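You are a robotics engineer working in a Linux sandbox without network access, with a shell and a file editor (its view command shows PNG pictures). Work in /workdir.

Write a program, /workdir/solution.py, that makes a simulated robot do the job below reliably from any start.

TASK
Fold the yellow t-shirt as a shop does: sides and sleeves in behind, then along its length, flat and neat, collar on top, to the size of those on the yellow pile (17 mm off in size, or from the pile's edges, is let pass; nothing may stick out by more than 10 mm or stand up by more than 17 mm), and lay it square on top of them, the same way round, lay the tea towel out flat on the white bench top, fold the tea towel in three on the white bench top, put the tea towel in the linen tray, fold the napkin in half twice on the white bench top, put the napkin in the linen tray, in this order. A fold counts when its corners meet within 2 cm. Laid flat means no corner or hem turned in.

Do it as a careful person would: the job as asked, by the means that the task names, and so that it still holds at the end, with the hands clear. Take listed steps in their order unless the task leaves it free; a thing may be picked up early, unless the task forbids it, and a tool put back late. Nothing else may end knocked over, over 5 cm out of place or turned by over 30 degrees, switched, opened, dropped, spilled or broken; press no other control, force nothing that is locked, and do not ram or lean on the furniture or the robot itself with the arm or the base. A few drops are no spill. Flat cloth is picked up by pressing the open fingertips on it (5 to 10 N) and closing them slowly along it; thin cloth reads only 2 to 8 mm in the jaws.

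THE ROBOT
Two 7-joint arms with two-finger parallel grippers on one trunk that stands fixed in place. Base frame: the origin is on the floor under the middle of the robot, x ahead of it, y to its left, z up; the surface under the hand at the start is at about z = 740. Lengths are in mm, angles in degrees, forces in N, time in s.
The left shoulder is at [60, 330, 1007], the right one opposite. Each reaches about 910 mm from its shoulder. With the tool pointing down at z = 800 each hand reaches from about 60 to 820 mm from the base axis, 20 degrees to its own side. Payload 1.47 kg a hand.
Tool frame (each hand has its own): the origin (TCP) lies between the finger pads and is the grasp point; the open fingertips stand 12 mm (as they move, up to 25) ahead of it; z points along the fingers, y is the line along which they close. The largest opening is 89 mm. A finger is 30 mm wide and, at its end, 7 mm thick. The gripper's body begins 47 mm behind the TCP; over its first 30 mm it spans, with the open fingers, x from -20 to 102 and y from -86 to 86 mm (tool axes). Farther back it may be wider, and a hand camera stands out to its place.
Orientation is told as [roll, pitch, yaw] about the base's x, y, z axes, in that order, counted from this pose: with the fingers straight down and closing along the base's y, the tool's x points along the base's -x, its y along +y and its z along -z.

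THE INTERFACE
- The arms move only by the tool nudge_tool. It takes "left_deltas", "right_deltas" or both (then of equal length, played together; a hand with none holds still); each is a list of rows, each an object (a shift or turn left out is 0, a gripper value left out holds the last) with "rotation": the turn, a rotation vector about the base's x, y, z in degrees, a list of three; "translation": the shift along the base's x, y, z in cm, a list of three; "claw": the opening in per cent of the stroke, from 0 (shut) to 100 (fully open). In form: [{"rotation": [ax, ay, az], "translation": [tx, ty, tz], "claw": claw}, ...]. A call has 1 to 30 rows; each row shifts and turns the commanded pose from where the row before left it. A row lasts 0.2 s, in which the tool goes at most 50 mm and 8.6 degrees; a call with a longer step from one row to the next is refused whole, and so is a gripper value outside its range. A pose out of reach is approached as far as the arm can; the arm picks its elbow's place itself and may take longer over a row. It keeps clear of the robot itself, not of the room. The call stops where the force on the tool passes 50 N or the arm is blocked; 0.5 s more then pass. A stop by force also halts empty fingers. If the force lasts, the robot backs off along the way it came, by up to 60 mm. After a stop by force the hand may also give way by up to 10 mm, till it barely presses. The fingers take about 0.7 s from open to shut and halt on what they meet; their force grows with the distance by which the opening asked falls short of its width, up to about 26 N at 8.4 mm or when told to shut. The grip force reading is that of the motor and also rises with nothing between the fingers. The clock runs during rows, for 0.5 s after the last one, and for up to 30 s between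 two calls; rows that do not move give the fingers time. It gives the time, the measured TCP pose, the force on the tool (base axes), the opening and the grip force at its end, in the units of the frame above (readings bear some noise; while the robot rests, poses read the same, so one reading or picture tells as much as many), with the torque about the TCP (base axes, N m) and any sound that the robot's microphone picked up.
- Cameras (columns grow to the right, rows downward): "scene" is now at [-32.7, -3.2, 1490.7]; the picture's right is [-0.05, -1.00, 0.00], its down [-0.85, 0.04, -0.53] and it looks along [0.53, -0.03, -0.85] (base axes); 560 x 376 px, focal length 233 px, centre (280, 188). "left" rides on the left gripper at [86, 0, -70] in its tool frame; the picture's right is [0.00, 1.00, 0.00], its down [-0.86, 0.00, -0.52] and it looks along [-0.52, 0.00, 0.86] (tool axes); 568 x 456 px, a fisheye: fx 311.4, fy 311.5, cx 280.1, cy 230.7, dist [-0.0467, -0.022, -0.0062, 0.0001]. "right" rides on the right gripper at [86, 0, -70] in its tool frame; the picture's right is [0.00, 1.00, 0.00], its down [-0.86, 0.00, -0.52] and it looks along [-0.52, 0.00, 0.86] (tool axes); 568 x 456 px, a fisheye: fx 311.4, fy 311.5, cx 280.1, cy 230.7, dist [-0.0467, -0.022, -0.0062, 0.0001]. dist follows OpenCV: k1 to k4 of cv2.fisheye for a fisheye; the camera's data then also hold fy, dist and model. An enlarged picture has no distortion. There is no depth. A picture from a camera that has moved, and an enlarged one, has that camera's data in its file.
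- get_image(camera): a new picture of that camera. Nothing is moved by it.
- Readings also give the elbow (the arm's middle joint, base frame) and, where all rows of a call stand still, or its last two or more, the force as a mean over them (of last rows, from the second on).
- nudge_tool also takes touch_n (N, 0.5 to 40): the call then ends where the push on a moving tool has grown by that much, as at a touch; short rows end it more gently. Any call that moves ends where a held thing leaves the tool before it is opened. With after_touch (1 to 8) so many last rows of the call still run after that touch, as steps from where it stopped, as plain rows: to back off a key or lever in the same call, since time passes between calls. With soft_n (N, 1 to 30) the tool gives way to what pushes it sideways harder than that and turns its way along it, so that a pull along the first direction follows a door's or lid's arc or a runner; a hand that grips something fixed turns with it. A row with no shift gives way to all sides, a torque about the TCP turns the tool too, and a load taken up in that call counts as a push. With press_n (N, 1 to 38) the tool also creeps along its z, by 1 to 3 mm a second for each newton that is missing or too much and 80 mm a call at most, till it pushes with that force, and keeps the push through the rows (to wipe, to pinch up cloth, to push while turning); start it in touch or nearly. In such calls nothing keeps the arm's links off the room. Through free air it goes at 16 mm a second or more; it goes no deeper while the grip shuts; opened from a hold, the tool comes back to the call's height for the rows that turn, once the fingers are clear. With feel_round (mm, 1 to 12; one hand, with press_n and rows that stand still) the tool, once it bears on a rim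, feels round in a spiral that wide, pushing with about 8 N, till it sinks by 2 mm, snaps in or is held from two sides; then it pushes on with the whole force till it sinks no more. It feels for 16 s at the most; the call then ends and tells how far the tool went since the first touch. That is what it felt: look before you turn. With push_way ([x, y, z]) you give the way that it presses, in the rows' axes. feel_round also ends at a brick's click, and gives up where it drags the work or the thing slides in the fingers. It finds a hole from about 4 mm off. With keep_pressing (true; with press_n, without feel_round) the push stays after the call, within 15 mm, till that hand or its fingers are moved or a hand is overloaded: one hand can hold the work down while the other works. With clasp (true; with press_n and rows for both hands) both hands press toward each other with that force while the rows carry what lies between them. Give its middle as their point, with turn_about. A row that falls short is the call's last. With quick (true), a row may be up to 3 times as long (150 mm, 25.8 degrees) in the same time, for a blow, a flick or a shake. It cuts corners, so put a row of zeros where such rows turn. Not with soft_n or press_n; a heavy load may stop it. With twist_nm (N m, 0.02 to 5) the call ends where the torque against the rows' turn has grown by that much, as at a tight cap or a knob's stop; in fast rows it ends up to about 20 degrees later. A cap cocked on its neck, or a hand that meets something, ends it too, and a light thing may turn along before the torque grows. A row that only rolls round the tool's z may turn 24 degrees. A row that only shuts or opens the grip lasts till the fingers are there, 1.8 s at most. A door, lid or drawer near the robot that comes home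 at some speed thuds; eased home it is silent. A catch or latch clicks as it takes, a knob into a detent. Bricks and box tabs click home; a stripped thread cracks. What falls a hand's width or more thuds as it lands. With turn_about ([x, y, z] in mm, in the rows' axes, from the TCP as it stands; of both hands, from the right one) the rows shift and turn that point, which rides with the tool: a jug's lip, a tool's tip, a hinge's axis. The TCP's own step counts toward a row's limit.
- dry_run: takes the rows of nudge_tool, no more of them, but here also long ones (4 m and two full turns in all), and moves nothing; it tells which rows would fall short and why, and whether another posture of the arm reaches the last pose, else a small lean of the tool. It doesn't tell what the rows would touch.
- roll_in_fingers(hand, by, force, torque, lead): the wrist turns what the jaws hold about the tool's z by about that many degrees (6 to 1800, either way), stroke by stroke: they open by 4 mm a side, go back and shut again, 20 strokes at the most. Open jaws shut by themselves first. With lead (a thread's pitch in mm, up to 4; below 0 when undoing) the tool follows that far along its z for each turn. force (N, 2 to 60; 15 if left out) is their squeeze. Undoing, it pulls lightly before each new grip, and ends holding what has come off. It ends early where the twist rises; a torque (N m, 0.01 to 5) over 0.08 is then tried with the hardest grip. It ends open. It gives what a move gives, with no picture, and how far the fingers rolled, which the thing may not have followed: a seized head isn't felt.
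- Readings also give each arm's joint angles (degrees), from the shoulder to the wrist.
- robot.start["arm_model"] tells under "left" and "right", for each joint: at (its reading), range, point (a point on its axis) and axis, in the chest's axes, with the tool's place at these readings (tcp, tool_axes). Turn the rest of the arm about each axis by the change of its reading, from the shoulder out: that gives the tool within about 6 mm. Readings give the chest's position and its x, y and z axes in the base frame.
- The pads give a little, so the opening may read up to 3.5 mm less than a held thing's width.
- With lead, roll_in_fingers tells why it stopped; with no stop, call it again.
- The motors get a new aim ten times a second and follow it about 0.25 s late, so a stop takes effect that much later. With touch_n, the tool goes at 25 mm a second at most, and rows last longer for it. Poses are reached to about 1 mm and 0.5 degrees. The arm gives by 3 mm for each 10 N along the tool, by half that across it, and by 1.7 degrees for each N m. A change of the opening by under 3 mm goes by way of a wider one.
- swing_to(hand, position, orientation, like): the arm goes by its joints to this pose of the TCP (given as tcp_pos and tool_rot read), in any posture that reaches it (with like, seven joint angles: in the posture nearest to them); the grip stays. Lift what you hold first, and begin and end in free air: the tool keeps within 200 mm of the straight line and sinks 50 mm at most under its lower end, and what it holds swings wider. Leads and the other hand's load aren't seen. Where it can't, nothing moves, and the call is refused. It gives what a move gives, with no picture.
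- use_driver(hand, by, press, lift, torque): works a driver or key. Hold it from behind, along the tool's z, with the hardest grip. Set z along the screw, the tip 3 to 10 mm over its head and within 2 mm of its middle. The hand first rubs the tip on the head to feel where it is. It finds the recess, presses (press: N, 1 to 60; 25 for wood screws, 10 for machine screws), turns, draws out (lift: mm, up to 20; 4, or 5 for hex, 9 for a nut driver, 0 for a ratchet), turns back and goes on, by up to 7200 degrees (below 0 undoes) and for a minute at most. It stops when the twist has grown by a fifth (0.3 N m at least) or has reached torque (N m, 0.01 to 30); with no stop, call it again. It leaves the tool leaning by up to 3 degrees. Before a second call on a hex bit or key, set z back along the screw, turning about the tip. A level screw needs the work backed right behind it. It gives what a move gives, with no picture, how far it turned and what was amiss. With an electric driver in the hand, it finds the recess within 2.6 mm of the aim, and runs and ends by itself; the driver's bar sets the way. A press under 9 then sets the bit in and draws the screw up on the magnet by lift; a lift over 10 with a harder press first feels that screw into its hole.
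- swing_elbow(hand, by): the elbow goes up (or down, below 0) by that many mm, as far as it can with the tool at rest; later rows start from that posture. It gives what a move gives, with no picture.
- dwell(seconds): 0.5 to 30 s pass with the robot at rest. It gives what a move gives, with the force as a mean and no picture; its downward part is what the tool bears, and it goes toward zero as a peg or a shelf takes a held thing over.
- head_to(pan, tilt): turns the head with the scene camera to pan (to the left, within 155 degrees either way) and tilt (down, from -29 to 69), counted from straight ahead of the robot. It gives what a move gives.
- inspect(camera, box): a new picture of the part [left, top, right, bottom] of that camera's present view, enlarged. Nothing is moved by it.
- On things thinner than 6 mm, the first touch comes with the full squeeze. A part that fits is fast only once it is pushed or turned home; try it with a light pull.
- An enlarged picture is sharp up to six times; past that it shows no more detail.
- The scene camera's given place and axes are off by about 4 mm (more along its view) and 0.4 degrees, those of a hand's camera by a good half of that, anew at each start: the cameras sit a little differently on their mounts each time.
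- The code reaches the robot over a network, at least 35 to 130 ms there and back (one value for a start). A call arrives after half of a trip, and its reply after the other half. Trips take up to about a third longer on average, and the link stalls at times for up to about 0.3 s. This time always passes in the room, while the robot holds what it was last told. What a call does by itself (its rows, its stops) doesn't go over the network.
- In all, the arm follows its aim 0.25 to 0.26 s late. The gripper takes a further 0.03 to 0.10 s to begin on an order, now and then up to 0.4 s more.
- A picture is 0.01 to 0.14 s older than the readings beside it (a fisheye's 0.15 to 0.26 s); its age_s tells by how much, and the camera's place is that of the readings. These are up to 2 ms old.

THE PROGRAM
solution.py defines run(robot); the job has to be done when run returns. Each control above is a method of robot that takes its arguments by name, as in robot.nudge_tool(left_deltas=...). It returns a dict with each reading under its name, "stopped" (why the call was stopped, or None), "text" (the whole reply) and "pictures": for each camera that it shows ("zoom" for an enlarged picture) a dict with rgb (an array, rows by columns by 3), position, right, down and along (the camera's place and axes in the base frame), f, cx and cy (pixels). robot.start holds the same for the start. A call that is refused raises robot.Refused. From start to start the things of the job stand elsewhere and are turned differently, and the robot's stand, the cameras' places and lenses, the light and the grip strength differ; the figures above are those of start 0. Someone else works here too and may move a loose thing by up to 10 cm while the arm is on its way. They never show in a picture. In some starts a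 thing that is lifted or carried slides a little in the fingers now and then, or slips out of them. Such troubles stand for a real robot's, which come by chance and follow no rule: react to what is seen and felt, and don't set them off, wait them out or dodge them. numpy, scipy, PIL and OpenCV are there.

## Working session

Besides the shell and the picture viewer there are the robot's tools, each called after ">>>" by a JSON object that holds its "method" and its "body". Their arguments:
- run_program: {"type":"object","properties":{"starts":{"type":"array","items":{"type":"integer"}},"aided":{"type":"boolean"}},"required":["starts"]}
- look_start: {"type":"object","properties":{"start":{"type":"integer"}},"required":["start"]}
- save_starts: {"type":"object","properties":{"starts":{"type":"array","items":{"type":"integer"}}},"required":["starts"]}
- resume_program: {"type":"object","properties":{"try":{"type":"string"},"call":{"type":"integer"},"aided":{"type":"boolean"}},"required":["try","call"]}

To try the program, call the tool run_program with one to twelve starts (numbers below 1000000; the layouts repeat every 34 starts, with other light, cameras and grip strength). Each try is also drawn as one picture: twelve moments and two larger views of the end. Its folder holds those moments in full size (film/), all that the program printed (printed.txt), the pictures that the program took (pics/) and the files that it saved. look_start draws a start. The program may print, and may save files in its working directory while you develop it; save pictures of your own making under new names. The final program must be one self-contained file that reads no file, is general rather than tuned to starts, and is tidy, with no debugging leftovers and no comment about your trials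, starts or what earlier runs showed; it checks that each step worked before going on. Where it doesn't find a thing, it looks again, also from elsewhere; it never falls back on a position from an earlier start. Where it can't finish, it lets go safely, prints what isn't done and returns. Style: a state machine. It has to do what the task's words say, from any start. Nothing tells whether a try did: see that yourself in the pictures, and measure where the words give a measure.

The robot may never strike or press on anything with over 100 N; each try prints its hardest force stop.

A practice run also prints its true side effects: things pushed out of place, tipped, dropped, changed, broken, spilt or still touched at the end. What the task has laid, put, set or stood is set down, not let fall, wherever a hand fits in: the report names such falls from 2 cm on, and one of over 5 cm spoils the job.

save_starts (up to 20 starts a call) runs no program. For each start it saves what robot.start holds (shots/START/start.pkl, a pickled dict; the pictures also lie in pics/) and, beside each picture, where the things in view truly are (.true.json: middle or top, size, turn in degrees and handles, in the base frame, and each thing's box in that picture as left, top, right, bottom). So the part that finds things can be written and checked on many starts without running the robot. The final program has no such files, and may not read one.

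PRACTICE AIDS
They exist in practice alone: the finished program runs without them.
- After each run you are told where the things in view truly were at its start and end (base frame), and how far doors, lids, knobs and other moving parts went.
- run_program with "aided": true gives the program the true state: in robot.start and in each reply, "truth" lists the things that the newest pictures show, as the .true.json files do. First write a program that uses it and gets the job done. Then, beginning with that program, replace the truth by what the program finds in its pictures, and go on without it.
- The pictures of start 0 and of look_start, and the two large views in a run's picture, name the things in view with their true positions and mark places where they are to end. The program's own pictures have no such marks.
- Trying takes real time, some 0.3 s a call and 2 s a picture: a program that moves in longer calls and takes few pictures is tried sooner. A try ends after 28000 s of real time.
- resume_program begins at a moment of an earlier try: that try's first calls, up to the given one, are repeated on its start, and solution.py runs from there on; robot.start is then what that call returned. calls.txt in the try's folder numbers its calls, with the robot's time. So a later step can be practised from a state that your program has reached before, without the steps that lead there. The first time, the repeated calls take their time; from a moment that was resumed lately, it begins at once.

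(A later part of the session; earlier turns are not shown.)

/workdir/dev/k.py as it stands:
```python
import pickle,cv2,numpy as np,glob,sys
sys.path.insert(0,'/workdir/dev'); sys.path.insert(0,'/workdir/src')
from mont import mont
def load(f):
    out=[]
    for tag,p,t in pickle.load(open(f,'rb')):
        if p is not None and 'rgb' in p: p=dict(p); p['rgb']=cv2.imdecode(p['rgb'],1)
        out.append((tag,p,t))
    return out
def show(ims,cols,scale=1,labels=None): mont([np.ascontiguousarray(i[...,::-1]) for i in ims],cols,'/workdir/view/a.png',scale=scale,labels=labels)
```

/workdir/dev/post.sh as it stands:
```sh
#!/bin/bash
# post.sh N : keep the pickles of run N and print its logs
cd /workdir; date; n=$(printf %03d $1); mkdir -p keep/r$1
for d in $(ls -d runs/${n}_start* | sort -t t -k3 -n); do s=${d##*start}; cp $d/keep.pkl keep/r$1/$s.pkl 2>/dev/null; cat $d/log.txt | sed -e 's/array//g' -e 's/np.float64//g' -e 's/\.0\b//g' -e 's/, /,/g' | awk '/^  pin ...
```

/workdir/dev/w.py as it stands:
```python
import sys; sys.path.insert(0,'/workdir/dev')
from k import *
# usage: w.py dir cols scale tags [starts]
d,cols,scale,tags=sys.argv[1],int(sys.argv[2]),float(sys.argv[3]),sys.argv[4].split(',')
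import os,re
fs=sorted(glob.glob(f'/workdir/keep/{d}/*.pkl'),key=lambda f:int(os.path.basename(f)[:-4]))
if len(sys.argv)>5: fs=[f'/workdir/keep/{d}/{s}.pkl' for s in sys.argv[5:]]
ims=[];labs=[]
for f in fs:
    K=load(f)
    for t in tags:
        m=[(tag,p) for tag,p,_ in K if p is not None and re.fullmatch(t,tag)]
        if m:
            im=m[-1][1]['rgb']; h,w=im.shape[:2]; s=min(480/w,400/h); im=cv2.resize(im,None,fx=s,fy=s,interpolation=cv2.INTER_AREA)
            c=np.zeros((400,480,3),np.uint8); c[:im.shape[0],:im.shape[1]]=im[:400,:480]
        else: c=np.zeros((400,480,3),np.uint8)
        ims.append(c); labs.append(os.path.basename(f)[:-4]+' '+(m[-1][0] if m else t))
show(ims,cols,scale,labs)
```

>>> {"method": "run_program", "body": {"starts": [0,2,7,9,10,12,18,23,28,29,31,32], "aided": true}}

```text
start 0: the program ran to its end; ended at 85 s after 45 calls; force stops 1, the hardest at 50 N; side effects: ew napkin on the floor; picture: runs/032_start0/film.png
truly, at the start (base frame, mm): yellow t-shirt middle [456.0, 120.0, 742.0], its own corners (two of the hem, then the upper outer ends) [[225.0, 287.0, 742.0], [225.0, -46.0, 742.0], [571.0, -132.0, 743.0], [571.0, 372.0, 743.0]], the middle of its top edge [659.0, 120.0, 742.0], 100% lying open; tea towel middle [357.0, 483.0, 758.0], its own corners [[300.0, 550.0, 741.0], [388.0, 618.0, 752.0], [407.0, 367.0, 741.0], [280.0, 355.0, 741.0]], 28% lying open; white bench top top [565.0, 120.0, 740.0], turned 90.0 degrees; tray top [602.0, 702.0, 745.0], turned -95.0 degrees; napkin middle [387.0, -344.0, 740.0], its own corners [[219.0, -254.0, 740.0], [298.0, -513.0, 740.0], [555.0, -432.0, 740.0], [478.0, -177.0, 740.0]], 100% lying open; linen tray middle [602.0, 702.0, 755.0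], turned -95.0 degrees; folded yellow t-shirt middle [632.0, -317.0, 771.0], turned -88.0 degrees; folded yellow t-shirt middle [637.0, -310.0, 750.0], turned -91.0 degrees
truly, at the end (base frame, mm): yellow t-shirt middle [456.0, 120.0, 742.0], its own corners (two of the hem, then the upper outer ends) [[225.0, 287.0, 742.0], [225.0, -46.0, 742.0], [571.0, -132.0, 743.0], [571.0, 372.0, 743.0]], the middle of its top edge [659.0, 120.0, 742.0], 100% lying open; tea towel middle [357.0, 483.0, 758.0], its own corners [[300.0, 550.0, 741.0], [388.0, 618.0, 752.0], [407.0, 367.0, 741.0], [280.0, 355.0, 741.0]], 28% lying open; white bench top top [565.0, 120.0, 740.0], turned 90.0 degrees; tray top [602.0, 702.0, 745.0], turned -95.0 degrees; napkin middle [238.0, -574.0, 14.0], its own corners [[298.0, -625.0, 3.0], [337.0, -646.0, 0.0], [135.0, -653.0, 31.0], [238.0, -579.0, 6.0]], 33% lying open; folded yellow t-shirt middle [632.0, -315.0, 771.0], turned -89.0 degrees; folded yellow t-shirt middle [637.0, -309.0, 750.0], turned -92.0 degrees

start 2: the program ran to its end; ended at 144 s after 70 calls; force stops 0; side effects: none; picture: runs/032_start2/film.png
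truly, at the start (base frame, mm): yellow t-shirt middle [456.0, 70.0, 742.0], its own corners (two of the hem, then the upper outer ends) [[224.0, 237.0, 742.0], [225.0, -96.0, 742.0], [571.0, -182.0, 743.0], [571.0, 323.0, 743.0]], the middle of its top edge [659.0, 70.0, 742.0], 100% lying open; tea towel middle [357.0, 433.0, 758.0], its own corners [[300.0, 500.0, 741.0], [387.0, 568.0, 752.0], [407.0, 317.0, 741.0], [280.0, 305.0, 741.0]], 28% lying open; white bench top top [565.0, 70.0, 740.0], turned 90.0 degrees; tray top [704.0, 574.0, 745.0], turned -97.0 degrees; napkin middle [363.0, -372.0, 740.0], its own corners [[196.0, -280.0, 740.0], [271.0, -539.0, 740.0], [530.0, -464.0, 740.0], [455.0, -205.0, 740.0]], 100% lying open; linen tray middle [704.0, 574.0, 755.0], turned -97.0 degrees; folded yellow t-shirt middle [754.0, -271.0, 771.0], turned -101.0 degrees; folded yellow t-shirt middle [761.0, -266.0, 750.0], turned -104.0 degrees
truly, at the end (base frame, mm): yellow t-shirt middle [456.0, 70.0, 742.0], its own corners (two of the hem, then the upper outer ends) [[224.0, 237.0, 742.0], [225.0, -96.0, 742.0], [571.0, -182.0, 743.0], [571.0, 323.0, 743.0]], the middle of its top edge [659.0, 70.0, 742.0], 100% lying open; tea towel middle [357.0, 433.0, 758.0], its own corners [[300.0, 500.0, 741.0], [387.0, 568.0, 752.0], [407.0, 317.0, 741.0], [280.0, 305.0, 741.0]], 28% lying open; white bench top top [565.0, 70.0, 740.0], turned 90.0 degrees; tray top [704.0, 574.0, 745.0], turned -97.0 degrees; napkin middle [421.0, -278.0, 754.0], its own corners [[424.0, -338.0, 741.0], [427.0, -338.0, 741.0], [419.0, -345.0, 741.0], [400.0, -345.0, 743.0]], 13% lying open; linen tray middle [704.0, 574.0, 755.0], turned -97.0 degrees

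start 7: the program ran to its end; ended at 138 s after 70 calls; force stops 0; side effects: none; picture: runs/032_start7/film.png
truly, at the start (base frame, mm): yellow t-shirt middle [456.0, 70.0, 742.0], its own corners (two of the hem, then the upper outer ends) [[225.0, 237.0, 742.0], [225.0, -96.0, 742.0], [571.0, -182.0, 743.0], [571.0, 322.0, 743.0]], the middle of its top edge [659.0, 70.0, 742.0], 100% lying open; tea towel middle [357.0, 433.0, 758.0], its own corners [[300.0, 500.0, 741.0], [388.0, 568.0, 752.0], [407.0, 317.0, 741.0], [280.0, 305.0, 741.0]], 28% lying open; white bench top top [565.0, 70.0, 740.0], turned 90.0 degrees; tray top [726.0, 598.0, 745.0], turned 84.0 degrees; napkin middle [359.0, -361.0, 740.0], its own corners [[248.0, -206.0, 740.0], [204.0, -472.0, 740.0], [470.0, -516.0, 740.0], [514.0, -250.0, 740.0]], 100% lying open
truly, at the end (base frame, mm): yellow t-shirt middle [456.0, 70.0, 742.0], its own corners (two of the hem, then the upper outer ends) [[225.0, 237.0, 742.0], [225.0, -96.0, 742.0], [571.0, -182.0, 743.0], [571.0, 322.0, 743.0]], the middle of its top edge [659.0, 70.0, 742.0], 100% lying open; tea towel middle [357.0, 433.0, 758.0], its own corners [[300.0, 500.0, 741.0], [388.0, 568.0, 752.0], [407.0, 317.0, 741.0], [280.0, 305.0, 741.0]], 28% lying open; white bench top top [565.0, 70.0, 740.0], turned 90.0 degrees; tray top [726.0, 598.0, 745.0], turned 84.0 degrees; napkin middle [389.0, -293.0, 744.0], its own corners [[444.0, -358.0, 741.0], [448.0, -355.0, 741.0], [451.0, -353.0, 741.0], [447.0, -344.0, 740.0]], 22% lying open; folded yellow t-shirt middle [639.0, -356.0, 771.0], turned -81.0 degrees; linen tray middle [726.0, 598.0, 755.0], turned 84.0 degrees; folded yellow t-shirt middle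 [644.0, -349.0, 750.0], turned -84.0 degrees

start 9: the program ran to its end; ended at 113 s after 64 calls; force stops 0; side effects: none; picture: runs/032_start9/film.png
truly, at the start (base frame, mm): yellow t-shirt middle [456.0, 70.0, 742.0], its own corners (two of the hem, then the upper outer ends) [[224.0, 237.0, 742.0], [225.0, -96.0, 742.0], [571.0, -182.0, 743.0], [571.0, 323.0, 743.0]], the middle of its top edge [659.0, 70.0, 742.0], 100% lying open; tea towel middle [357.0, 433.0, 758.0], its own corners [[300.0, 500.0, 741.0], [387.0, 568.0, 752.0], [407.0, 317.0, 741.0], [280.0, 305.0, 741.0]], 28% lying open; white bench top top [565.0, 70.0, 740.0], turned 90.0 degrees; tray top [742.0, 691.0, 745.0], turned 101.0 degrees; napkin middle [345.0, -375.0, 740.0], its own corners [[186.0, -269.0, 740.0], [239.0, -534.0, 740.0], [504.0, -481.0, 740.0], [451.0, -216.0, 740.0]], 100% lying open
truly, at the end (base frame, mm): yellow t-shirt middle [456.0, 70.0, 742.0], its own corners (two of the hem, then the upper outer ends) [[224.0, 237.0, 742.0], [225.0, -96.0, 742.0], [571.0, -182.0, 743.0], [571.0, 323.0, 743.0]], the middle of its top edge [659.0, 70.0, 742.0], 100% lying open; tea towel middle [357.0, 433.0, 758.0], its own corners [[300.0, 500.0, 741.0], [387.0, 568.0, 752.0], [407.0, 317.0, 741.0], [280.0, 305.0, 741.0]], 28% lying open; white bench top top [565.0, 70.0, 740.0], turned 90.0 degrees; tray top [742.0, 691.0, 745.0], turned 101.0 degrees; napkin middle [222.0, -594.0, 744.0], its own corners [[260.0, -656.0, 765.0], [261.0, -649.0, 766.0], [265.0, -653.0, 740.0], [266.0, -648.0, 740.0]], 21% lying open; linen tray middle [742.0, 691.0, 755.0], turned 101.0 degrees

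start 10: the program ran to its end; ended at 74 s after 36 calls; force stops 0; side effects: none; picture: runs/032_start10/film.png
truly, at the start (base frame, mm): yellow t-shirt middle [456.0, 70.0, 742.0], its own corners (two of the hem, then the upper outer ends) [[224.0, 237.0, 742.0], [225.0, -96.0, 742.0], [571.0, -182.0, 743.0], [571.0, 323.0, 743.0]], the middle of its top edge [659.0, 70.0, 742.0], 100% lying open; tea towel middle [357.0, 433.0, 758.0], its own corners [[300.0, 500.0, 741.0], [387.0, 568.0, 752.0], [407.0, 317.0, 741.0], [280.0, 305.0, 741.0]], 28% lying open; white bench top top [565.0, 70.0, 740.0], turned 90.0 degrees; tray top [679.0, 525.0, 745.0], turned -21.0 degrees; napkin middle [334.0, -362.0, 740.0], its own corners [[187.0, -241.0, 740.0], [213.0, -509.0, 740.0], [482.0, -483.0, 740.0], [455.0, -214.0, 740.0]], 100% lying open; linen tray middle [679.0, 525.0, 755.0], turned -21.0 degrees
truly, at the end (base frame, mm): yellow t-shirt middle [456.0, 70.0, 742.0], its own corners (two of the hem, then the upper outer ends) [[224.0, 237.0, 742.0], [225.0, -96.0, 742.0], [571.0, -182.0, 743.0], [571.0, 323.0, 743.0]], the middle of its top edge [659.0, 70.0, 742.0], 100% lying open; tea towel middle [357.0, 433.0, 758.0], its own corners [[300.0, 500.0, 741.0], [387.0, 568.0, 752.0], [407.0, 317.0, 741.0], [280.0, 305.0, 741.0]], 28% lying open; white bench top top [565.0, 70.0, 740.0], turned 90.0 degrees; tray top [679.0, 525.0, 745.0], turned -21.0 degrees; napkin middle [347.0, -283.0, 741.0], its own corners [[209.0, -231.0, 740.0], [226.0, -371.0, 740.0], [491.0, -341.0, 740.0], [464.0, -198.0, 740.0]], 55% lying open; linen tray middle [679.0, 525.0, 755.0], turned -21.0 degrees; folded yellow t-shirt middle [709.0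, -313.0, 771.0], turned -80.0 degrees; folded yellow t-shirt middle [713.0, -306.0, 750.0], turned -82.0 degrees

start 12: the program ran to its end; ended at 91 s after 35 calls; force stops 0; side effects: none; picture: runs/032_start12/film.png
truly, at the start (base frame, mm): yellow t-shirt middle [456.0, 70.0, 742.0], its own corners (two of the hem, then the upper outer ends) [[224.0, 237.0, 742.0], [225.0, -96.0, 742.0], [571.0, -182.0, 743.0], [571.0, 323.0, 743.0]], the middle of its top edge [659.0, 70.0, 742.0], 100% lying open; tea towel middle [357.0, 433.0, 758.0], its own corners [[300.0, 500.0, 741.0], [387.0, 568.0, 752.0], [407.0, 317.0, 741.0], [280.0, 305.0, 741.0]], 28% lying open; white bench top top [565.0, 70.0, 740.0], turned 90.0 degrees; tray top [727.0, 635.0, 745.0], turned -5.0 degrees; napkin middle [365.0, -383.0, 740.0], its own corners [[220.0, -259.0, 740.0], [241.0, -528.0, 740.0], [510.0, -507.0, 740.0], [489.0, -238.0, 740.0]], 100% lying open; folded yellow t-shirt middle [730.0, -322.0, 771.0], turned -56.0 degrees; linen tray middle [727.0, 635.0, 755.0], turned -5.0 degrees; folded yellow t-shirt middle [731.0, -314.0, 750.0], turned -59.0 degrees
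truly, at the end (base frame, mm): yellow t-shirt middle [456.0, 70.0, 742.0], its own corners (two of the hem, then the upper outer ends) [[224.0, 237.0, 742.0], [225.0, -96.0, 742.0], [571.0, -182.0, 743.0], [571.0, 323.0, 743.0]], the middle of its top edge [659.0, 70.0, 742.0], 100% lying open; tea towel middle [357.0, 433.0, 758.0], its own corners [[300.0, 500.0, 741.0], [387.0, 568.0, 752.0], [407.0, 317.0, 741.0], [280.0, 305.0, 741.0]], 28% lying open; white bench top top [565.0, 70.0, 740.0], turned 90.0 degrees; tray top [727.0, 635.0, 745.0], turned -5.0 degrees; napkin middle [336.0, -272.0, 740.0], its own corners [[213.0, -200.0, 740.0], [200.0, -321.0, 740.0], [461.0, -337.0, 740.0], [471.0, -225.0, 740.0]], 46% lying open; linen tray middle [727.0, 635.0, 755.0], turned -5.0 degrees; folded yellow t-shirt middle [730.0, -322.0, 771.0], turned -56.0 degrees; folded yellow t-shirt middle [731.0, -314.0, 750.0], turned -59.0 degrees

start 18: the program ran to its end; ended at 151 s after 78 calls; force stops 0; side effects: none; picture: runs/032_start18/film.png
truly, at the start (base frame, mm): yellow t-shirt middle [456.0, 70.0, 742.0], its own corners (two of the hem, then the upper outer ends) [[224.0, 237.0, 742.0], [225.0, -96.0, 742.0], [571.0, -182.0, 743.0], [571.0, 323.0, 743.0]], the middle of its top edge [659.0, 70.0, 742.0], 100% lying open; tea towel middle [357.0, 433.0, 758.0], its own corners [[300.0, 500.0, 741.0], [387.0, 568.0, 752.0], [407.0, 317.0, 741.0], [280.0, 305.0, 741.0]], 28% lying open; white bench top top [565.0, 70.0, 740.0], turned 90.0 degrees; tray top [827.0, 401.0, 745.0], turned 88.0 degrees; napkin middle [399.0, -359.0, 740.0], its own corners [[246.0, -245.0, 740.0], [285.0, -512.0, 740.0], [552.0, -473.0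, 740.0], [513.0, -206.0, 740.0]], 100% lying open
truly, at the end (base frame, mm): yellow t-shirt middle [456.0, 70.0, 742.0], its own corners (two of the hem, then the upper outer ends) [[224.0, 237.0, 742.0], [225.0, -96.0, 742.0], [571.0, -182.0, 743.0], [571.0, 323.0, 743.0]], the middle of its top edge [659.0, 70.0, 742.0], 100% lying open; tea towel middle [357.0, 433.0, 758.0], its own corners [[300.0, 500.0, 741.0], [387.0, 568.0, 752.0], [407.0, 317.0, 741.0], [280.0, 305.0, 741.0]], 28% lying open; white bench top top [565.0, 70.0, 740.0], turned 90.0 degrees; tray top [827.0, 401.0, 745.0], turned 88.0 degrees; napkin middle [425.0, -283.0, 754.0], its own corners [[443.0, -341.0, 740.0], [451.0, -335.0, 740.0], [398.0, -354.0, 750.0], [394.0, -349.0, 747.0]], 13% lying open

start 23: the program ran to its end; ended at 141 s after 70 calls; force stops 0; side effects: none; picture: runs/032_start23/film.png
truly, at the start (base frame, mm): yellow t-shirt middle [456.0, 70.0, 742.0], its own corners (two of the hem, then the upper outer ends) [[225.0, 237.0, 742.0], [225.0, -96.0, 742.0], [571.0, -182.0, 743.0], [571.0, 322.0, 743.0]], the middle of its top edge [659.0, 70.0, 742.0], 100% lying open; tea towel middle [357.0, 433.0, 758.0], its own corners [[300.0, 500.0, 741.0], [388.0, 568.0, 752.0], [407.0, 317.0, 741.0], [280.0, 305.0, 741.0]], 28% lying open; white bench top top [565.0, 70.0, 740.0], turned 90.0 degrees; tray top [743.0, 610.0, 745.0], turned -86.0 degrees; napkin middle [367.0, -362.0, 740.0], its own corners [[225.0, -234.0, 740.0], [239.0, -504.0, 740.0], [509.0, -490.0, 740.0], [495.0, -220.0, 740.0]], 100% lying open
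truly, at the end (base frame, mm): yellow t-shirt middle [456.0, 70.0, 742.0], its own corners (two of the hem, then the upper outer ends) [[225.0, 237.0, 742.0], [225.0, -96.0, 742.0], [571.0, -182.0, 743.0], [571.0, 322.0, 743.0]], the middle of its top edge [659.0, 70.0, 742.0], 100% lying open; tea towel middle [357.0, 433.0, 758.0], its own corners [[300.0, 500.0, 741.0], [388.0, 568.0, 752.0], [407.0, 317.0, 741.0], [280.0, 305.0, 741.0]], 28% lying open; white bench top top [565.0, 70.0, 740.0], turned 90.0 degrees; tray top [743.0, 610.0, 745.0], turned -86.0 degrees; napkin middle [397.0, -297.0, 748.0], its own corners [[459.0, -352.0, 740.0], [426.0, -348.0, 740.0], [421.0, -355.0, 740.0], [421.0, -344.0, 740.0]], 22% lying open; linen tray middle [743.0, 610.0, 755.0], turned -86.0 degrees

start 28: the program ran to its end; ended at 147 s after 71 calls; force stops 0; side effects: none; picture: runs/032_start28/film.png
truly, at the start (base frame, mm): yellow t-shirt middle [456.0, 70.0, 742.0], its own corners (two of the hem, then the upper outer ends) [[224.0, 237.0, 742.0], [225.0, -96.0, 742.0], [571.0, -182.0, 743.0], [571.0, 323.0, 743.0]], the middle of its top edge [659.0, 70.0, 742.0], 100% lying open; tea towel middle [357.0, 433.0, 758.0], its own corners [[300.0, 500.0, 741.0], [387.0, 568.0, 752.0], [407.0, 317.0, 741.0], [280.0, 305.0, 741.0]], 28% lying open; white bench top top [565.0, 70.0, 740.0], turned 90.0 degrees; tray top [731.0, 579.0, 745.0], turned -32.0 degrees; napkin middle [370.0, -380.0, 740.0], its own corners [[279.0, -212.0, 740.0], [202.0, -471.0, 740.0], [461.0, -548.0, 740.0], [538.0, -289.0, 740.0]], 100% lying open; linen tray middle [731.0, 579.0, 755.0], turned -32.0 degrees
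truly, at the end (base frame, mm): yellow t-shirt middle [456.0, 70.0, 742.0], its own corners (two of the hem, then the upper outer ends) [[224.0, 237.0, 742.0], [225.0, -96.0, 742.0], [571.0, -182.0, 743.0], [571.0, 323.0, 743.0]], the middle of its top edge [659.0, 70.0, 742.0], 100% lying open; tea towel middle [357.0, 433.0, 758.0], its own corners [[300.0, 500.0, 741.0], [387.0, 568.0, 752.0], [407.0, 317.0, 741.0], [280.0, 305.0, 741.0]], 28% lying open; white bench top top [565.0, 70.0, 740.0], turned 90.0 degrees; tray top [731.0, 579.0, 745.0], turned -32.0 degrees; napkin middle [386.0, -301.0, 747.0], its own corners [[451.0, -357.0, 740.0], [448.0, -360.0, 740.0], [432.0, -356.0, 740.0], [407.0, -360.0, 740.0]], 22% lying open; linen tray middle [731.0, 579.0, 755.0], turned -32.0 degrees

start 29: the program ran to its end; ended at 135 s after 70 calls; force stops 0; side effects: none; picture: runs/032_start29/film.png
truly, at the start (base frame, mm): yellow t-shirt middle [456.0, 70.0, 742.0], its own corners (two of the hem, then the upper outer ends) [[225.0, 237.0, 742.0], [225.0, -96.0, 742.0], [571.0, -182.0, 743.0], [571.0, 322.0, 743.0]], the middle of its top edge [659.0, 70.0, 742.0], 100% lying open; tea towel middle [357.0, 433.0, 758.0], its own corners [[300.0, 500.0, 741.0], [388.0, 568.0, 752.0], [407.0, 317.0, 741.0], [280.0, 305.0, 741.0]], 28% lying open; white bench top top [565.0, 70.0, 740.0], turned 90.0 degrees; tray top [774.0, 616.0, 745.0], turned -75.0 degrees; napkin middle [385.0, -369.0, 740.0], its own corners [[231.0, -256.0, 740.0], [272.0, -523.0, 740.0], [539.0, -482.0, 740.0], [498.0, -215.0, 740.0]], 100% lying open; folded yellow t-shirt middle [653.0, -318.0, 771.0], turned -84.0 degrees; folded yellow t-shirt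 middle [658.0, -311.0, 750.0], turned -87.0 degrees; linen tray middle [774.0, 616.0, 755.0], turned -75.0 degrees
truly, at the end (base frame, mm): yellow t-shirt middle [456.0, 70.0, 742.0], its own corners (two of the hem, then the upper outer ends) [[225.0, 237.0, 742.0], [225.0, -96.0, 742.0], [571.0, -182.0, 743.0], [571.0, 322.0, 743.0]], the middle of its top edge [659.0, 70.0, 742.0], 100% lying open; tea towel middle [357.0, 433.0, 758.0], its own corners [[300.0, 500.0, 741.0], [388.0, 568.0, 752.0], [407.0, 317.0, 741.0], [280.0, 305.0, 741.0]], 28% lying open; white bench top top [565.0, 70.0, 740.0], turned 90.0 degrees; tray top [774.0, 616.0, 745.0], turned -75.0 degrees; napkin middle [387.0, -297.0, 743.0], its own corners [[456.0, -357.0, 741.0], [460.0, -356.0, 740.0], [445.0, -356.0, 741.0], [442.0, -354.0, 740.0]], 24% lying open; folded yellow t-shirt middle [653.0, -318.0, 771.0], turned -84.0 degrees; folded yellow t-shirt middle [658.0, -311.0, 750.0], turned -87.0 degrees; linen tray middle [774.0, 616.0, 755.0], turned -75.0 degrees

start 31: the program ran to its end; ended at 131 s after 66 calls; force stops 0; side effects: none; picture: runs/032_start31/film.png
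truly, at the start (base frame, mm): yellow t-shirt middle [556.0, 70.0, 742.0], its own corners (two of the hem, then the upper outer ends) [[324.0, 237.0, 742.0], [325.0, -96.0, 742.0], [671.0, -182.0, 743.0], [671.0, 323.0, 743.0]], the middle of its top edge [759.0, 70.0, 742.0], 100% lying open; tea towel middle [457.0, 433.0, 758.0], its own corners [[400.0, 500.0, 741.0], [487.0, 568.0, 752.0], [507.0, 317.0, 741.0], [380.0, 305.0, 741.0]], 28% lying open; white bench top top [665.0, 70.0, 740.0], turned 90.0 degrees; tray top [713.0, 528.0, 745.0], turned -99.0 degrees; napkin middle [474.0, -366.0, 740.0], its own corners [[374.0, -203.0, 740.0], [311.0, -466.0, 740.0], [574.0, -529.0, 740.0], [637.0, -266.0, 740.0]], 100% lying open; linen tray middle [713.0, 528.0, 755.0], turned -99.0 degrees
truly, at the end (base frame, mm): yellow t-shirt middle [556.0, 70.0, 742.0], its own corners (two of the hem, then the upper outer ends) [[324.0, 237.0, 742.0], [325.0, -96.0, 742.0], [671.0, -182.0, 743.0], [671.0, 323.0, 743.0]], the middle of its top edge [759.0, 70.0, 742.0], 100% lying open; tea towel middle [457.0, 433.0, 758.0], its own corners [[400.0, 500.0, 741.0], [487.0, 568.0, 752.0], [507.0, 317.0, 741.0], [380.0, 305.0, 741.0]], 28% lying open; white bench top top [665.0, 70.0, 740.0], turned 90.0 degrees; tray top [713.0, 528.0, 745.0], turned -99.0 degrees; napkin middle [326.0, -613.0, 749.0], its own corners [[322.0, -739.0, 740.0], [356.0, -724.0, 740.0], [381.0, -490.0, 757.0], [248.0, -567.0, 724.0]], 34% lying open; linen tray middle [713.0, 528.0, 755.0], turned -99.0 degrees

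start 32: the program ran to its end; ended at 54 s after 25 calls; force stops 0; side effects: none; picture: runs/032_start32/film.png
truly, at the start (base frame, mm): yellow t-shirt middle [506.0, 70.0, 742.0], its own corners (two of the hem, then the upper outer ends) [[275.0, 237.0, 742.0], [275.0, -96.0, 742.0], [621.0, -182.0, 743.0], [621.0, 322.0, 743.0]], the middle of its top edge [709.0, 70.0, 742.0], 100% lying open; tea towel middle [407.0, 433.0, 758.0], its own corners [[350.0, 500.0, 741.0], [438.0, 568.0, 752.0], [457.0, 317.0, 741.0], [330.0, 305.0, 741.0]], 28% lying open; white bench top top [615.0, 70.0, 740.0], turned 90.0 degrees; tray top [766.0, 603.0, 745.0], turned 135.0 degrees; napkin middle [422.0, -372.0, 740.0], its own corners [[322.0, -210.0, 740.0], [260.0, -472.0, 740.0], [522.0, -534.0, 740.0], [584.0, -272.0, 740.0]], 100% lying open
truly, at the end (base frame, mm): yellow t-shirt middle [506.0, 70.0, 742.0], its own corners (two of the hem, then the upper outer ends) [[275.0, 237.0, 742.0], [275.0, -96.0, 742.0], [621.0, -182.0, 743.0], [621.0, 322.0, 743.0]], the middle of its top edge [709.0, 70.0, 742.0], 100% lying open; tea towel middle [407.0, 433.0, 758.0], its own corners [[350.0, 500.0, 741.0], [438.0, 568.0, 752.0], [457.0, 317.0, 741.0], [330.0, 305.0, 741.0]], 28% lying open; white bench top top [615.0, 70.0, 740.0], turned 90.0 degrees; tray top [766.0, 603.0, 745.0], turned 135.0 degrees; napkin middle [392.0, -238.0, 741.0], its own corners [[257.0, -297.0, 740.0], [260.0, -301.0, 740.0], [530.0, -294.0, 740.0], [525.0, -296.0, 740.0]], 46% lying open; folded yellow t-shirt middle [721.0, -355.0, 771.0], turned -82.0 degrees; folded yellow t-shirt middle [726.0, -348.0, 750.0], turned -85.0 degrees
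```

```bash
cd /workdir; dev/post.sh 32 | sed -e 's/\[[0-9]*\/[0-9]*\] //' | cut -c1-170; grep -h " tray" runs/032_start2/log.txt | cut -c1-30; python3 dev/w.py r32 6 0.62 'brink:r,quart:r,tray:r'
```

```text
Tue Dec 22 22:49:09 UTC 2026

L 0 
 front err -8 slid (354,-282) 5.1deg 270x270 [270,267,260,267] p(l1.7 r1.5)
  STOP slid swing_to stopped (right hand): the force on the tool passed its limit at 50 N (the readings are from after the stop); the commanded pose is
 half (351,-253) 0.9deg 263x116 over -25 gaps 5 16 [[-266,6],[-265,1],[2,-3],[1,13]] top 13
 brink (409,-578) 26.7deg 0x94 over -214 SPREAD 267 [[-252,101],[-254,95],[-17,-26],[-9,-9]] top 16
EXC AttributeError("'NoneType' object has no attribute 'sides'") ['File "solution.py",line 1098,in guarded','File "solution.py",line 1139,in job','File "solution.py",line

L 2 q_at=32 c_roll=60
 front err -2 slid (340,-272) -1.5deg 270x270 [270,270,270,270] p(l1.9 r1.4)
 half (338,-242) -0.3deg 264x112 over -11 gaps 2 3 [[-269,2],[-267,3],[2,1],[1,-2]] top 4
 brink (296,-587) -4.5deg 260x110 over 29 gaps 2 2 [[-265,4],[-264,2],[4,-4],[2,-4]] top 9
  took 1.9 [185,-603,742] [-6.8,1.8,7]
 over True
 quart (371,-594) -5.1deg 130x111 over -111 SPREAD 16 [[4,3],[3,3],[-6,-1],[-10,-3]] top 18
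 brink2 (225,-596) -0.3deg 129x109 over 35 SPREAD 15 [[4,2],[3,2],[-6,-2],[-10,-4]] top 11
  took 3.5 [187,-596,742] [-3.3,0.5,0.4]
  SHORT brink2 far as the arm can: row 5 (row 5: joint 4,7 at its end (1 is at the shoulder); short by 8 mm and 0 degrees) right joints allow a turn about the tool's z of
  SHORT brink2 far as the arm can: row 1 (row 1: joint 4,7 at its end (1 is at the shoulder); short by 34 mm and 0 degrees) right joints allow a turn about the tool's z o
  SHORT brink2 far as the arm can: row 1 (row 1: joint 4,7 at its end (1 is at the shoulder); short by 28 mm and 0 degrees) right joints allow a turn about the tool's z o
 carry True
 tray (421,-280) -19.5deg 75x124 over -190 SPREAD 28 [[-15,8],[-12,9],[-17,0],[-35,-7]] top 57

L 7 q_at=55 c_roll=30
 front err -6 slid (340,-270) -0.4deg 270x270 [270,270,270,270] p(l2.3 r1.8)
 half (342,-240) 0.6deg 269x117 over -12 gaps 4 2 [[-270,1],[-272,5],[-2,0],[0,0]] top 9
 brink (290,-587) 1.6deg 258x116 over 34 gaps 4 12 [[-259,10],[-262,8],[5,7],[7,19]] top 23
  took 2 [186,-593,742] [-5.5,0,7.2]
 over True
 quart (359,-584) 2.4deg 126x115 over -102 SPREAD 11 [[0,4],[2,5],[4,7],[2,15]] top 22
 brink2 (224,-596) 0.4deg 126x113 over 34 SPREAD 11 [[-1,2],[2,3],[4,4],[1,13]] top 12
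  took 2.5 [186,-597,742] [-3.6,-0.2,0.3]
  SHORT brink2 ached as far as the arm can: row 8 (row 8: the arm would meet the robot's body; short by 14 mm and 0 degrees) right joints allow a turn about the tool's z 
  SHORT brink2 ached as far as the arm can: row 1 (row 1: the arm would meet the robot's body; short by 18 mm and 0 degrees) right joints allow a turn about the tool's z 
 carry True
 tray (389,-296) -4.1deg 126x115 over -131 SPREAD 14 [[-3,0],[0,4],[3,6],[-1,14]] top 19

L 9 q_apex=75 c_drag=50
 front err -16 slid (347,-279) 3.1deg 270x270 [270,269,269,269] p(l1.5 r1.5)
 half (347,-253) 2.0deg 268x117 over -19 gaps 4 7 [[-268,2],[-271,5],[-1,-3],[2,3]] top 3
 brink (303,-580) -3.6deg 249x119 over 16 gaps 3 11 [[-261,-19],[-264,-18],[2,-1],[5,11]] top 14
 brink (291,-604) 4.5deg 228x118 over 18 gaps 1 8 [[-248,-2],[-249,-1],[0,-1],[2,7]] top 11
  took 1.9 [185,-627,741] [-4.5,-0.5,-0.1]
 over True
 quart (358,-600) 4.9deg 112x120 over -107 SPREAD 20 [[-24,-1],[-21,4],[-6,2],[-6,7]] top 48
EXC AttributeError("'NoneType' object has no attribute 'sides'") ['File "solution.py",line 1098,in guarded','File "solution.py",line 1143,in job','File "solution.py",line

L 10 q_apex=115 rub_force=1.2
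 front err 2 slid (340,-279) 0.2deg 270x270 [270,270,267,268] p(l0 r0) p(l0 r2) p(l0 )
 half failed

L 12 q_roll=45 rub_force=3
 front err -10 slid (344,-275) 0.6deg 270x270 [267,270,261,266] p(l0.2 r0) p(l0 r0) p(l0 r0)
 half failed

L 18 overhang=40 rub_at=40
 front err -8 slid (338,-270) -0.2deg 270x270 [270,270,270,270] p(l1.8 r2.1)
 half (339,-239) 1.1deg 266x115 over -11 gaps 3 4 [[-271,2],[-268,1],[1,-2],[-1,-5]] top 8
 brink (294,-592) -2.7deg 252x115 over 27 gaps 5 3 [[-261,10],[-262,5],[1,-2],[-1,0]] top 14
 brink (291,-599) -0.3deg 227x116 over 17 gaps 4 4 [[-240,10],[-242,6],[0,-3],[-3,-1]] top 12
  took 2.5 [185,-611,740] [-4.3,-0.1,1.8]
 over True
 quart (358,-601) -2.9deg 110x115 over -109 SPREAD 27 [[-23,20],[-22,23],[-6,1],[-11,2]] top 42
 brink2 (214,-596) -0.2deg 96x113 over 29 SPREAD 24 [[-12,19],[-10,25],[-7,1],[-11,1]] top 39
  took 2.7 [187,-596,742] [-2.6,-1.3,1.7]
  SHORT brink2 ached as far as the arm can: row 7 (row 7: the arm would meet the robot's body; short by 14 mm and 0 degrees) right joints allow a turn about the tool's z 
  SHORT brink2 ached as far as the arm can: row 1 (row 1: the arm would meet the robot's body; short by 27 mm and 0 degrees) right joints allow a turn about the tool's z 
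  SHORT brink2 ached as far as the arm can: row 1 (row 1: the arm would meet the robot's body; short by 34 mm and 0 degrees) right joints allow a turn about the tool's z 
 carry True
 tray (427,-286) -3.1deg 75x115 over -194 SPREAD 59 [[-18,3],[-11,10],[-62,-12],[-67,-7]] top 55

L 23 overhang=26 q_at=32 c_drag=0
 front err -12 slid (336,-270) -0.2deg 270x270 [270,270,270,270] p(l1.5 r1.7)
 half (337,-242) 0.6deg 269x117 over -7 gaps 4 9 [[-270,1],[-273,3],[-3,-3],[0,5]] top 3
 brink (300,-590) -0.7deg 266x116 over 28 gaps 3 9 [[-267,4],[-270,5],[-1,-2],[2,6]] top 5
  took 2.5 [186,-615,742] [-4.3,1.7,3.2]
 over True
 quart (377,-592) -1.1deg 132x117 over -116 SPREAD 11 [[0,5],[1,6],[-9,0],[-9,7]] top 19
 brink2 (234,-597) -0.5deg 131x114 over 27 SPREAD 12 [[1,5],[3,5],[-8,0],[-7,6]] top 15
  took 3.3 [186,-596,741] [-4.5,-0.5,0.3]
  SHORT brink2 ached as far as the arm can: row 7 (row 7: the arm would meet the robot's body; short by 9 mm and 0 degrees) right joints allow a turn about the tool's z o
  SHORT brink2 ached as far as the arm can: row 1 (row 1: the arm would meet the robot's body; short by 40 mm and 0 degrees) right joints allow a turn about the tool's z 
  SHORT brink2 ached as far as the arm can: row 1 (row 1: the arm would meet the robot's body; short by 31 mm and 0 degrees) right joints allow a turn about the tool's z 
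 carry True
 tray (400,-300) 4.2deg 121x119 over -145 SPREAD 39 [[-6,3],[-38,10],[-44,3],[-43,14]] top 30

L 28 q_speed=60 take_roll=60
 front err -4 slid (338,-269) -0.3deg 270x270 [270,270,270,270] p(l1.5 r1.7)
 half (338,-241) 0.2deg 270x117 over -8 gaps 6 11 [[-271,3],[-266,-1],[3,7],[-1,-3]] top 5
 brink (298,-586) 4.7deg 264x116 over 29 gaps 7 5 [[-272,8],[-271,0],[-2,0],[-6,-3]] top 15
  took 2 [186,-609,742] [-1.8,1.7,6.8]
 over True
 quart (375,-581) 1.7deg 138x117 over -111 SPREAD 27 [[-3,14],[3,6],[-14,6],[-22,-3]] top 22
 brink2 (232,-595) 0.4deg 136x116 over 31 SPREAD 26 [[-3,13],[3,5],[-14,6],[-22,-2]] top 16
  took 2.6 [188,-595,743] [-0.9,-0.5,3.3]
  SHORT brink2 ached as far as the arm can: row 9 (row 9: the arm would meet the robot's body; short by 16 mm and 0 degrees) right joints allow a turn about the tool's z 
  SHORT brink2 ached as far as the arm can: row 1 (row 1: the arm would meet the robot's body; short by 36 mm and 0 degrees) right joints allow a turn about the tool's z 
  SHORT brink2 ached as far as the arm can: row 1 (row 1: the arm would meet the robot's body; short by 29 mm and 0 degrees) right joints allow a turn about the tool's z 
 carry True
 tray (390,-302) -3.2deg 122x117 over -134 SPREAD 44 [[4,7],[1,4],[-15,7],[-40,2]] top 21

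L 29 q_apex=85 q_roll=45 take_roll=80
 front err -6 slid (340,-270) 0.1deg 270x270 [270,270,270,269] p(l1.7 r1.6)
 half (339,-241) 0.3deg 264x114 over -12 gaps 1 3 [[-266,1],[-266,0],[4,-4],[4,-1]] top 7
 brink (293,-586) 5.7deg 255x115 over 29 gaps 3 6 [[-264,3],[-265,0],[3,-2],[4,4]] top 15
  took 2.1 [185,-609,741] [-7.1,0.4,4.6]
 over True
 quart (368,-578) 6.5deg 130x114 over -108 SPREAD 13 [[3,1],[4,-2],[-7,-1],[-9,1]] top 23
 brink2 (225,-595) 0.1deg 129x112 over 34 SPREAD 12 [[3,1],[4,-2],[-6,-2],[-8,0]] top 14
  took 2.2 [186,-595,742] [-3.8,1.7,0]
  SHORT brink2 ached as far as the arm can: row 8 (row 8: the arm would meet the robot's body; short by 9 mm and 0 degrees) right joints allow a turn about the tool's z o
  SHORT brink2 ached as far as the arm can: row 1 (row 1: the arm would meet the robot's body; short by 31 mm and 0 degrees) right joints allow a turn about the tool's z 
  SHORT brink2 ached as far as the arm can: row 1 (row 1: the arm would meet the robot's body; short by 25 mm and 0 degrees) right joints allow a turn about the tool's z 
 carry True
 tray (388,-298) 0.1deg 131x113 over -127 SPREAD 18 [[3,-3],[7,-2],[-8,-2],[-11,0]] top 18

L 31 q_at=38
 front err -10 slid (440,-270) -0.2deg 270x270 [270,270,270,270]
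  STOP slid nudge_tool stopped in row 12 (left hand): the held thing left the tool; the commanded pose is now the measured one p(l0 r1) p(l0 ) p(l1.9 )
 half (399,-263) -43.8deg 226x146 over -22 gaps 21 183 [[-242,-1],[-221,-2],[11,24],[-125,145]] top 50
 brink (340,-553) -58.4deg 138x197 over -9 SPREAD 242 [[-15,-32],[-8,-25],[-29,209],[-148,110]] top 52
 brink (338,-604) 10.5deg 109x217 over 10 SPREAD 254 [[-99,-17],[-61,-12],[6,215],[-136,157]] top 41
  took 1.1 [284,-685,739] [-7,1.7,-0.1]
  STOP brink nudge_tool stopped in row 9 (right hand): the held thing left the tool; the commanded pose is now the measured one
 over False
 quart (336,-608) 7.5deg 104x223 over 10 SPREAD 256 [[-83,-16],[-47,-6],[8,223],[-134,164]] top 44

L 32 q_roll=15 q_at=38 c_roll=60 c_drag=50
 front err -20 slid (394,-271) 0.5deg 270x270 [270,270,263,268] p(l1.8 r1.7)
EXC Refused('it found no way there; nothing moved') ['File "solution.py",line 172,in swing','File "solution.py",line 1083,in _logged','File "solution.py",line 110,in call
 tray [144/775] (421,-280) -19
```

View /workdir/view/a.png

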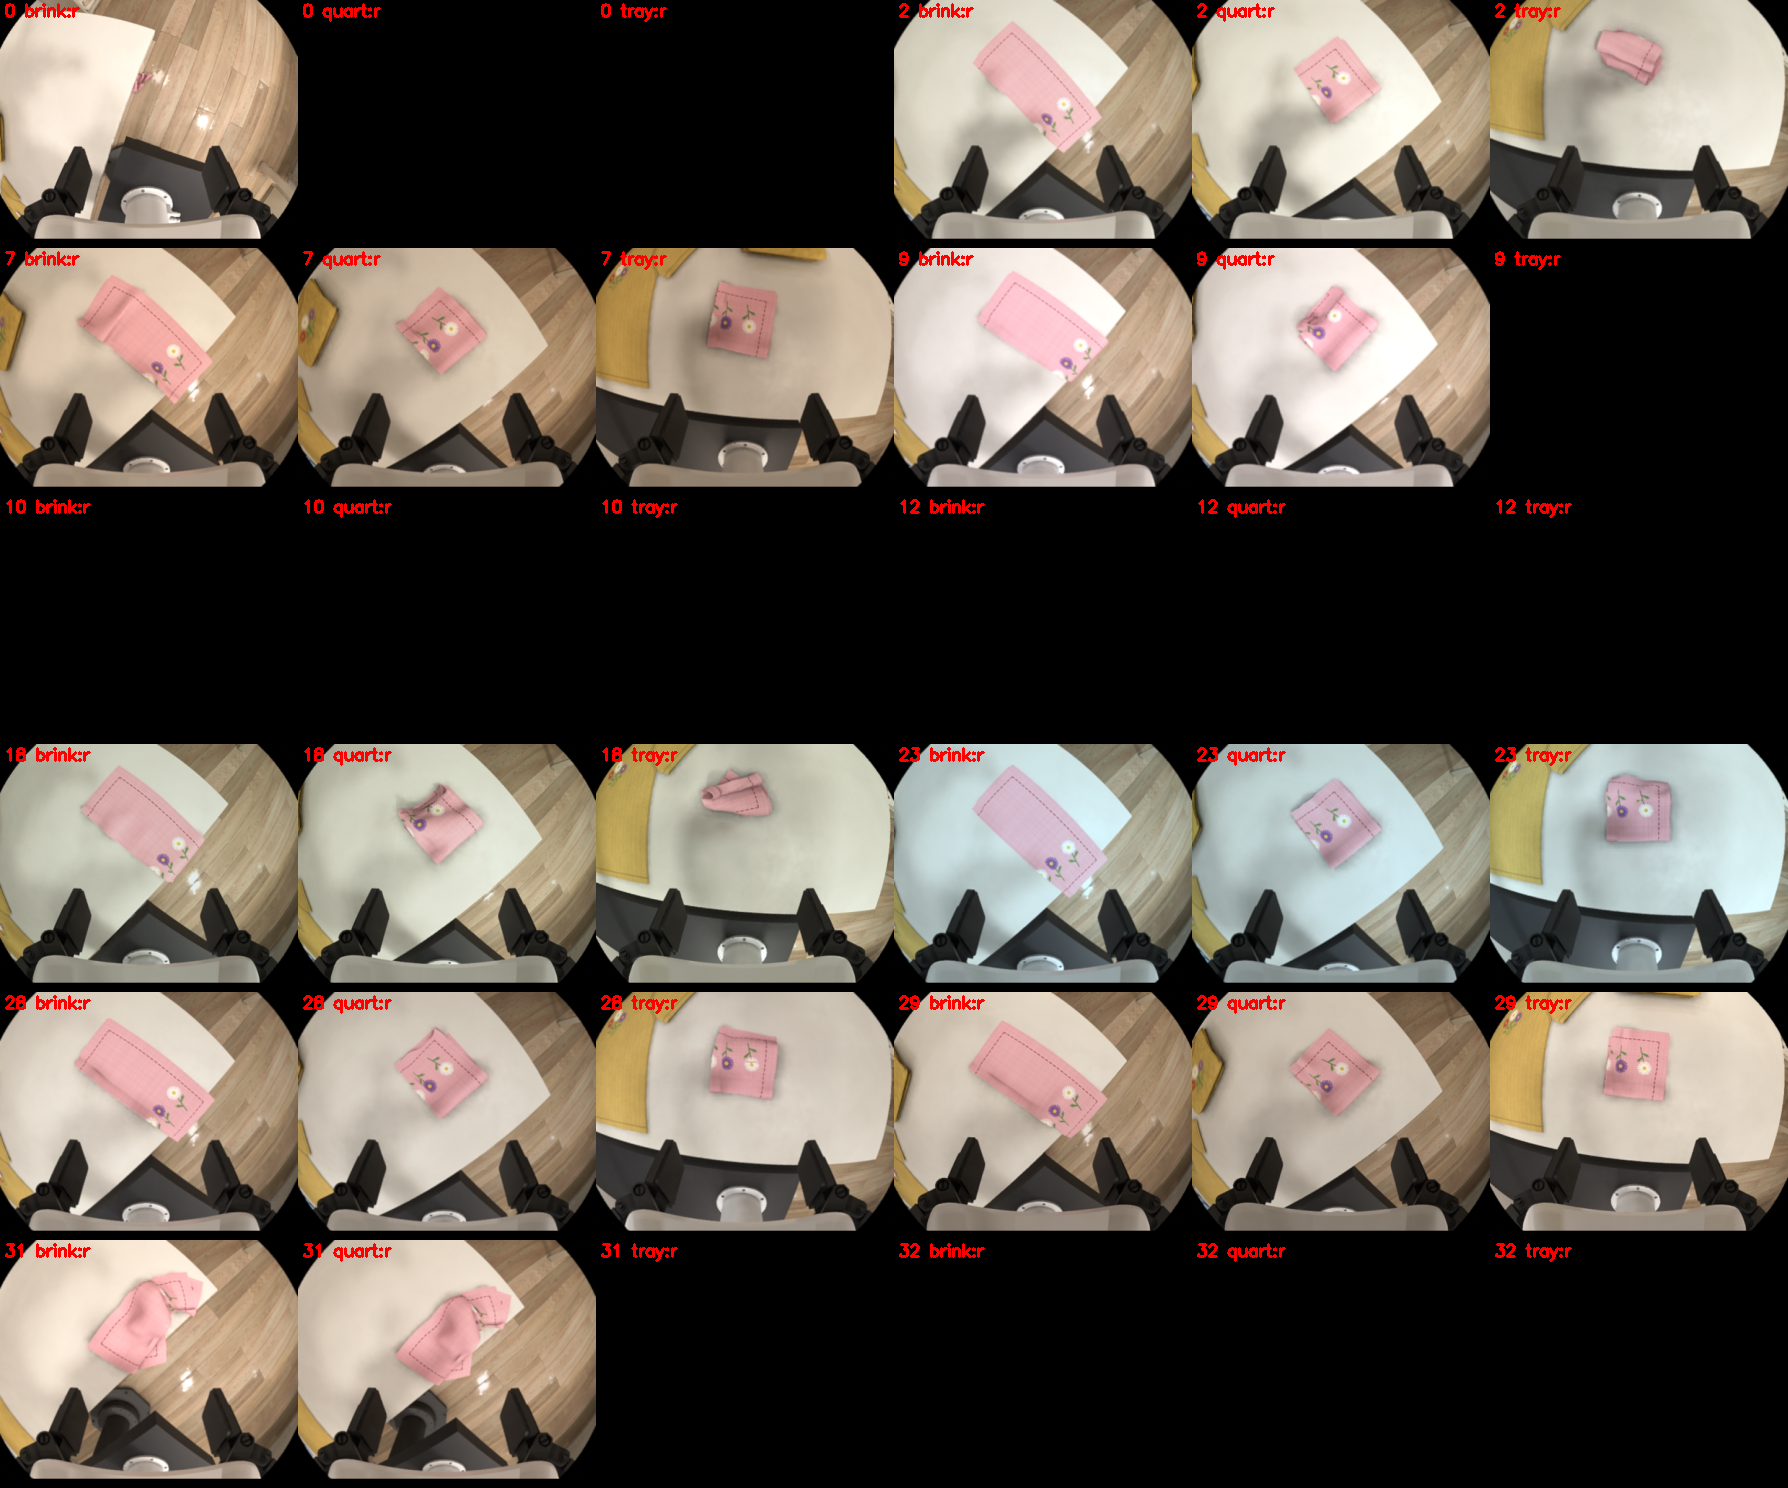

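```bash
cd /workdir; sed -n '18,30p' runs/032_start0/calls.txt | cut -c1-220; echo; tail -4 runs/032_start32/calls.txt | cut -c1-220; echo; sed -n '12,20p' runs/032_start10/calls.txt | cut -c1-160; for r in 029 030; do for d in runs/${r}_start*; do head -1 $d/log.txt | cut -c1-110 | tr '\n' ' '; grep pinch $d/log.txt | head -3 | awk '{printf "(%s %s)",$3,$4}'; echo; done; done
```

```text
18 35.3 s nudge_tool
19 37.3 s nudge_tool
20 39.5 s nudge_tool
21 42.4 s nudge_tool
22 43.6 s nudge_tool
23 45.4 s nudge_tool
24 46.5 s nudge_tool
25 48.0 s swing_to
26 50.1 s swing_to
27 52.1 s swing_to
28 53.8 s nudge_tool
29 53.9 s get_image
30 56.4 s swing_to

21 50.6 s nudge_tool
22 51.8 s nudge_tool
23 53.5 s nudge_tool
24 54.4 s nudge_tool

12 21.2 s get_image
13 24.2 s swing_to
14 25.7 s swing_to
15 26.9 s nudge_tool
16 28.5 s nudge_tool
17 33.8 s nudge_tool
18 35.6 s nudge_tool
19 39.8 s nudge_tool
20 40.9 s nudge_tool
  pinch [19/145] r3.5 (r3.5 )
  pinch [17/145] r4.2 (r4.2 )
  pinch [21/213] r5.3 (r5.3 )
  pinch [22/223] r5.1 (r5.1 )
  pinch [17/135] r4.0 (r4.0 )
  pinch [18/144] r3.8 (r3.8 )
  pinch [21/212] r3.8 (r3.8 )
  pinch [21/235] r4.9 (r4.9 )
  pinch [18/147] r4.0 (r4.0 )
  pinch [17/148] r3.9 (r3.9 )
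  pinch [23/208] r4.9 (r4.9 )
  pinch [22/258] r5.2 (r5.2 )
L 0  (l4.2 )(l0.0 r0.0)(l0.0 r0.0)
L 10 q_tilts=(-42, 0) q_insets=(24, 19) q_lift=42 c_in=32 c_op=48 c_shove=0 (l3.9 )(l0.0 r0.0)(l0.0 r0.1)
L 11 q_op=42 c_drop=4.5 (l3.9 )
L 12 q_tilts=(-22, -22) q_insets=(25, 27) q_op=42 c_drag=60 (l4.7 )(l0.1 r0.0)(l1.9 r0.0)
L 15 q_tilts=(-42, 0) q_insets=(24, 19) q_op=70 c_in=18 c_op=34 c_drop=4.5 (l4.0 )
L 17 q_drag=85 c_drop=1.5 (l3.9 )(l0.0 r0.1)(l0.1 r0.0)
L 2 q_tilts=(-22, -22) q_insets=(25, 27) c_in=18 c_op=34 (l5.4 )(l0.0 r0.2)(l0.0 r0.0)
L 26 q_tilts=(-22, -22) q_insets=(25, 27) q_roll=25 c_in=32 c_op=48 c_drop=4.5 (l3.9 )
L 29 q_tilts=(-42, 0) q_insets=(24, 19) q_op=42 q_lift=20 c_roll=45 (l4.8 )(l0.0 r0.0)(l2.1 r1.8)
L 3 q_tilts=(-42, 0) q_insets=(24, 19) c_shove=0 (l5.2 )(l0.0 r0.2)(l2.1 r1.7)
L 5 q_lift=15 c_in=32 c_op=48 (l4.8 )(l0.0 r0.4)(l0.0 r0.2)
L 8 q_tilts=(-22, -22) q_insets=(25, 27) q_lift=42 c_roll=10 (l5.1 )(l0.3 r0.0)(l2.0 r1.7)
```

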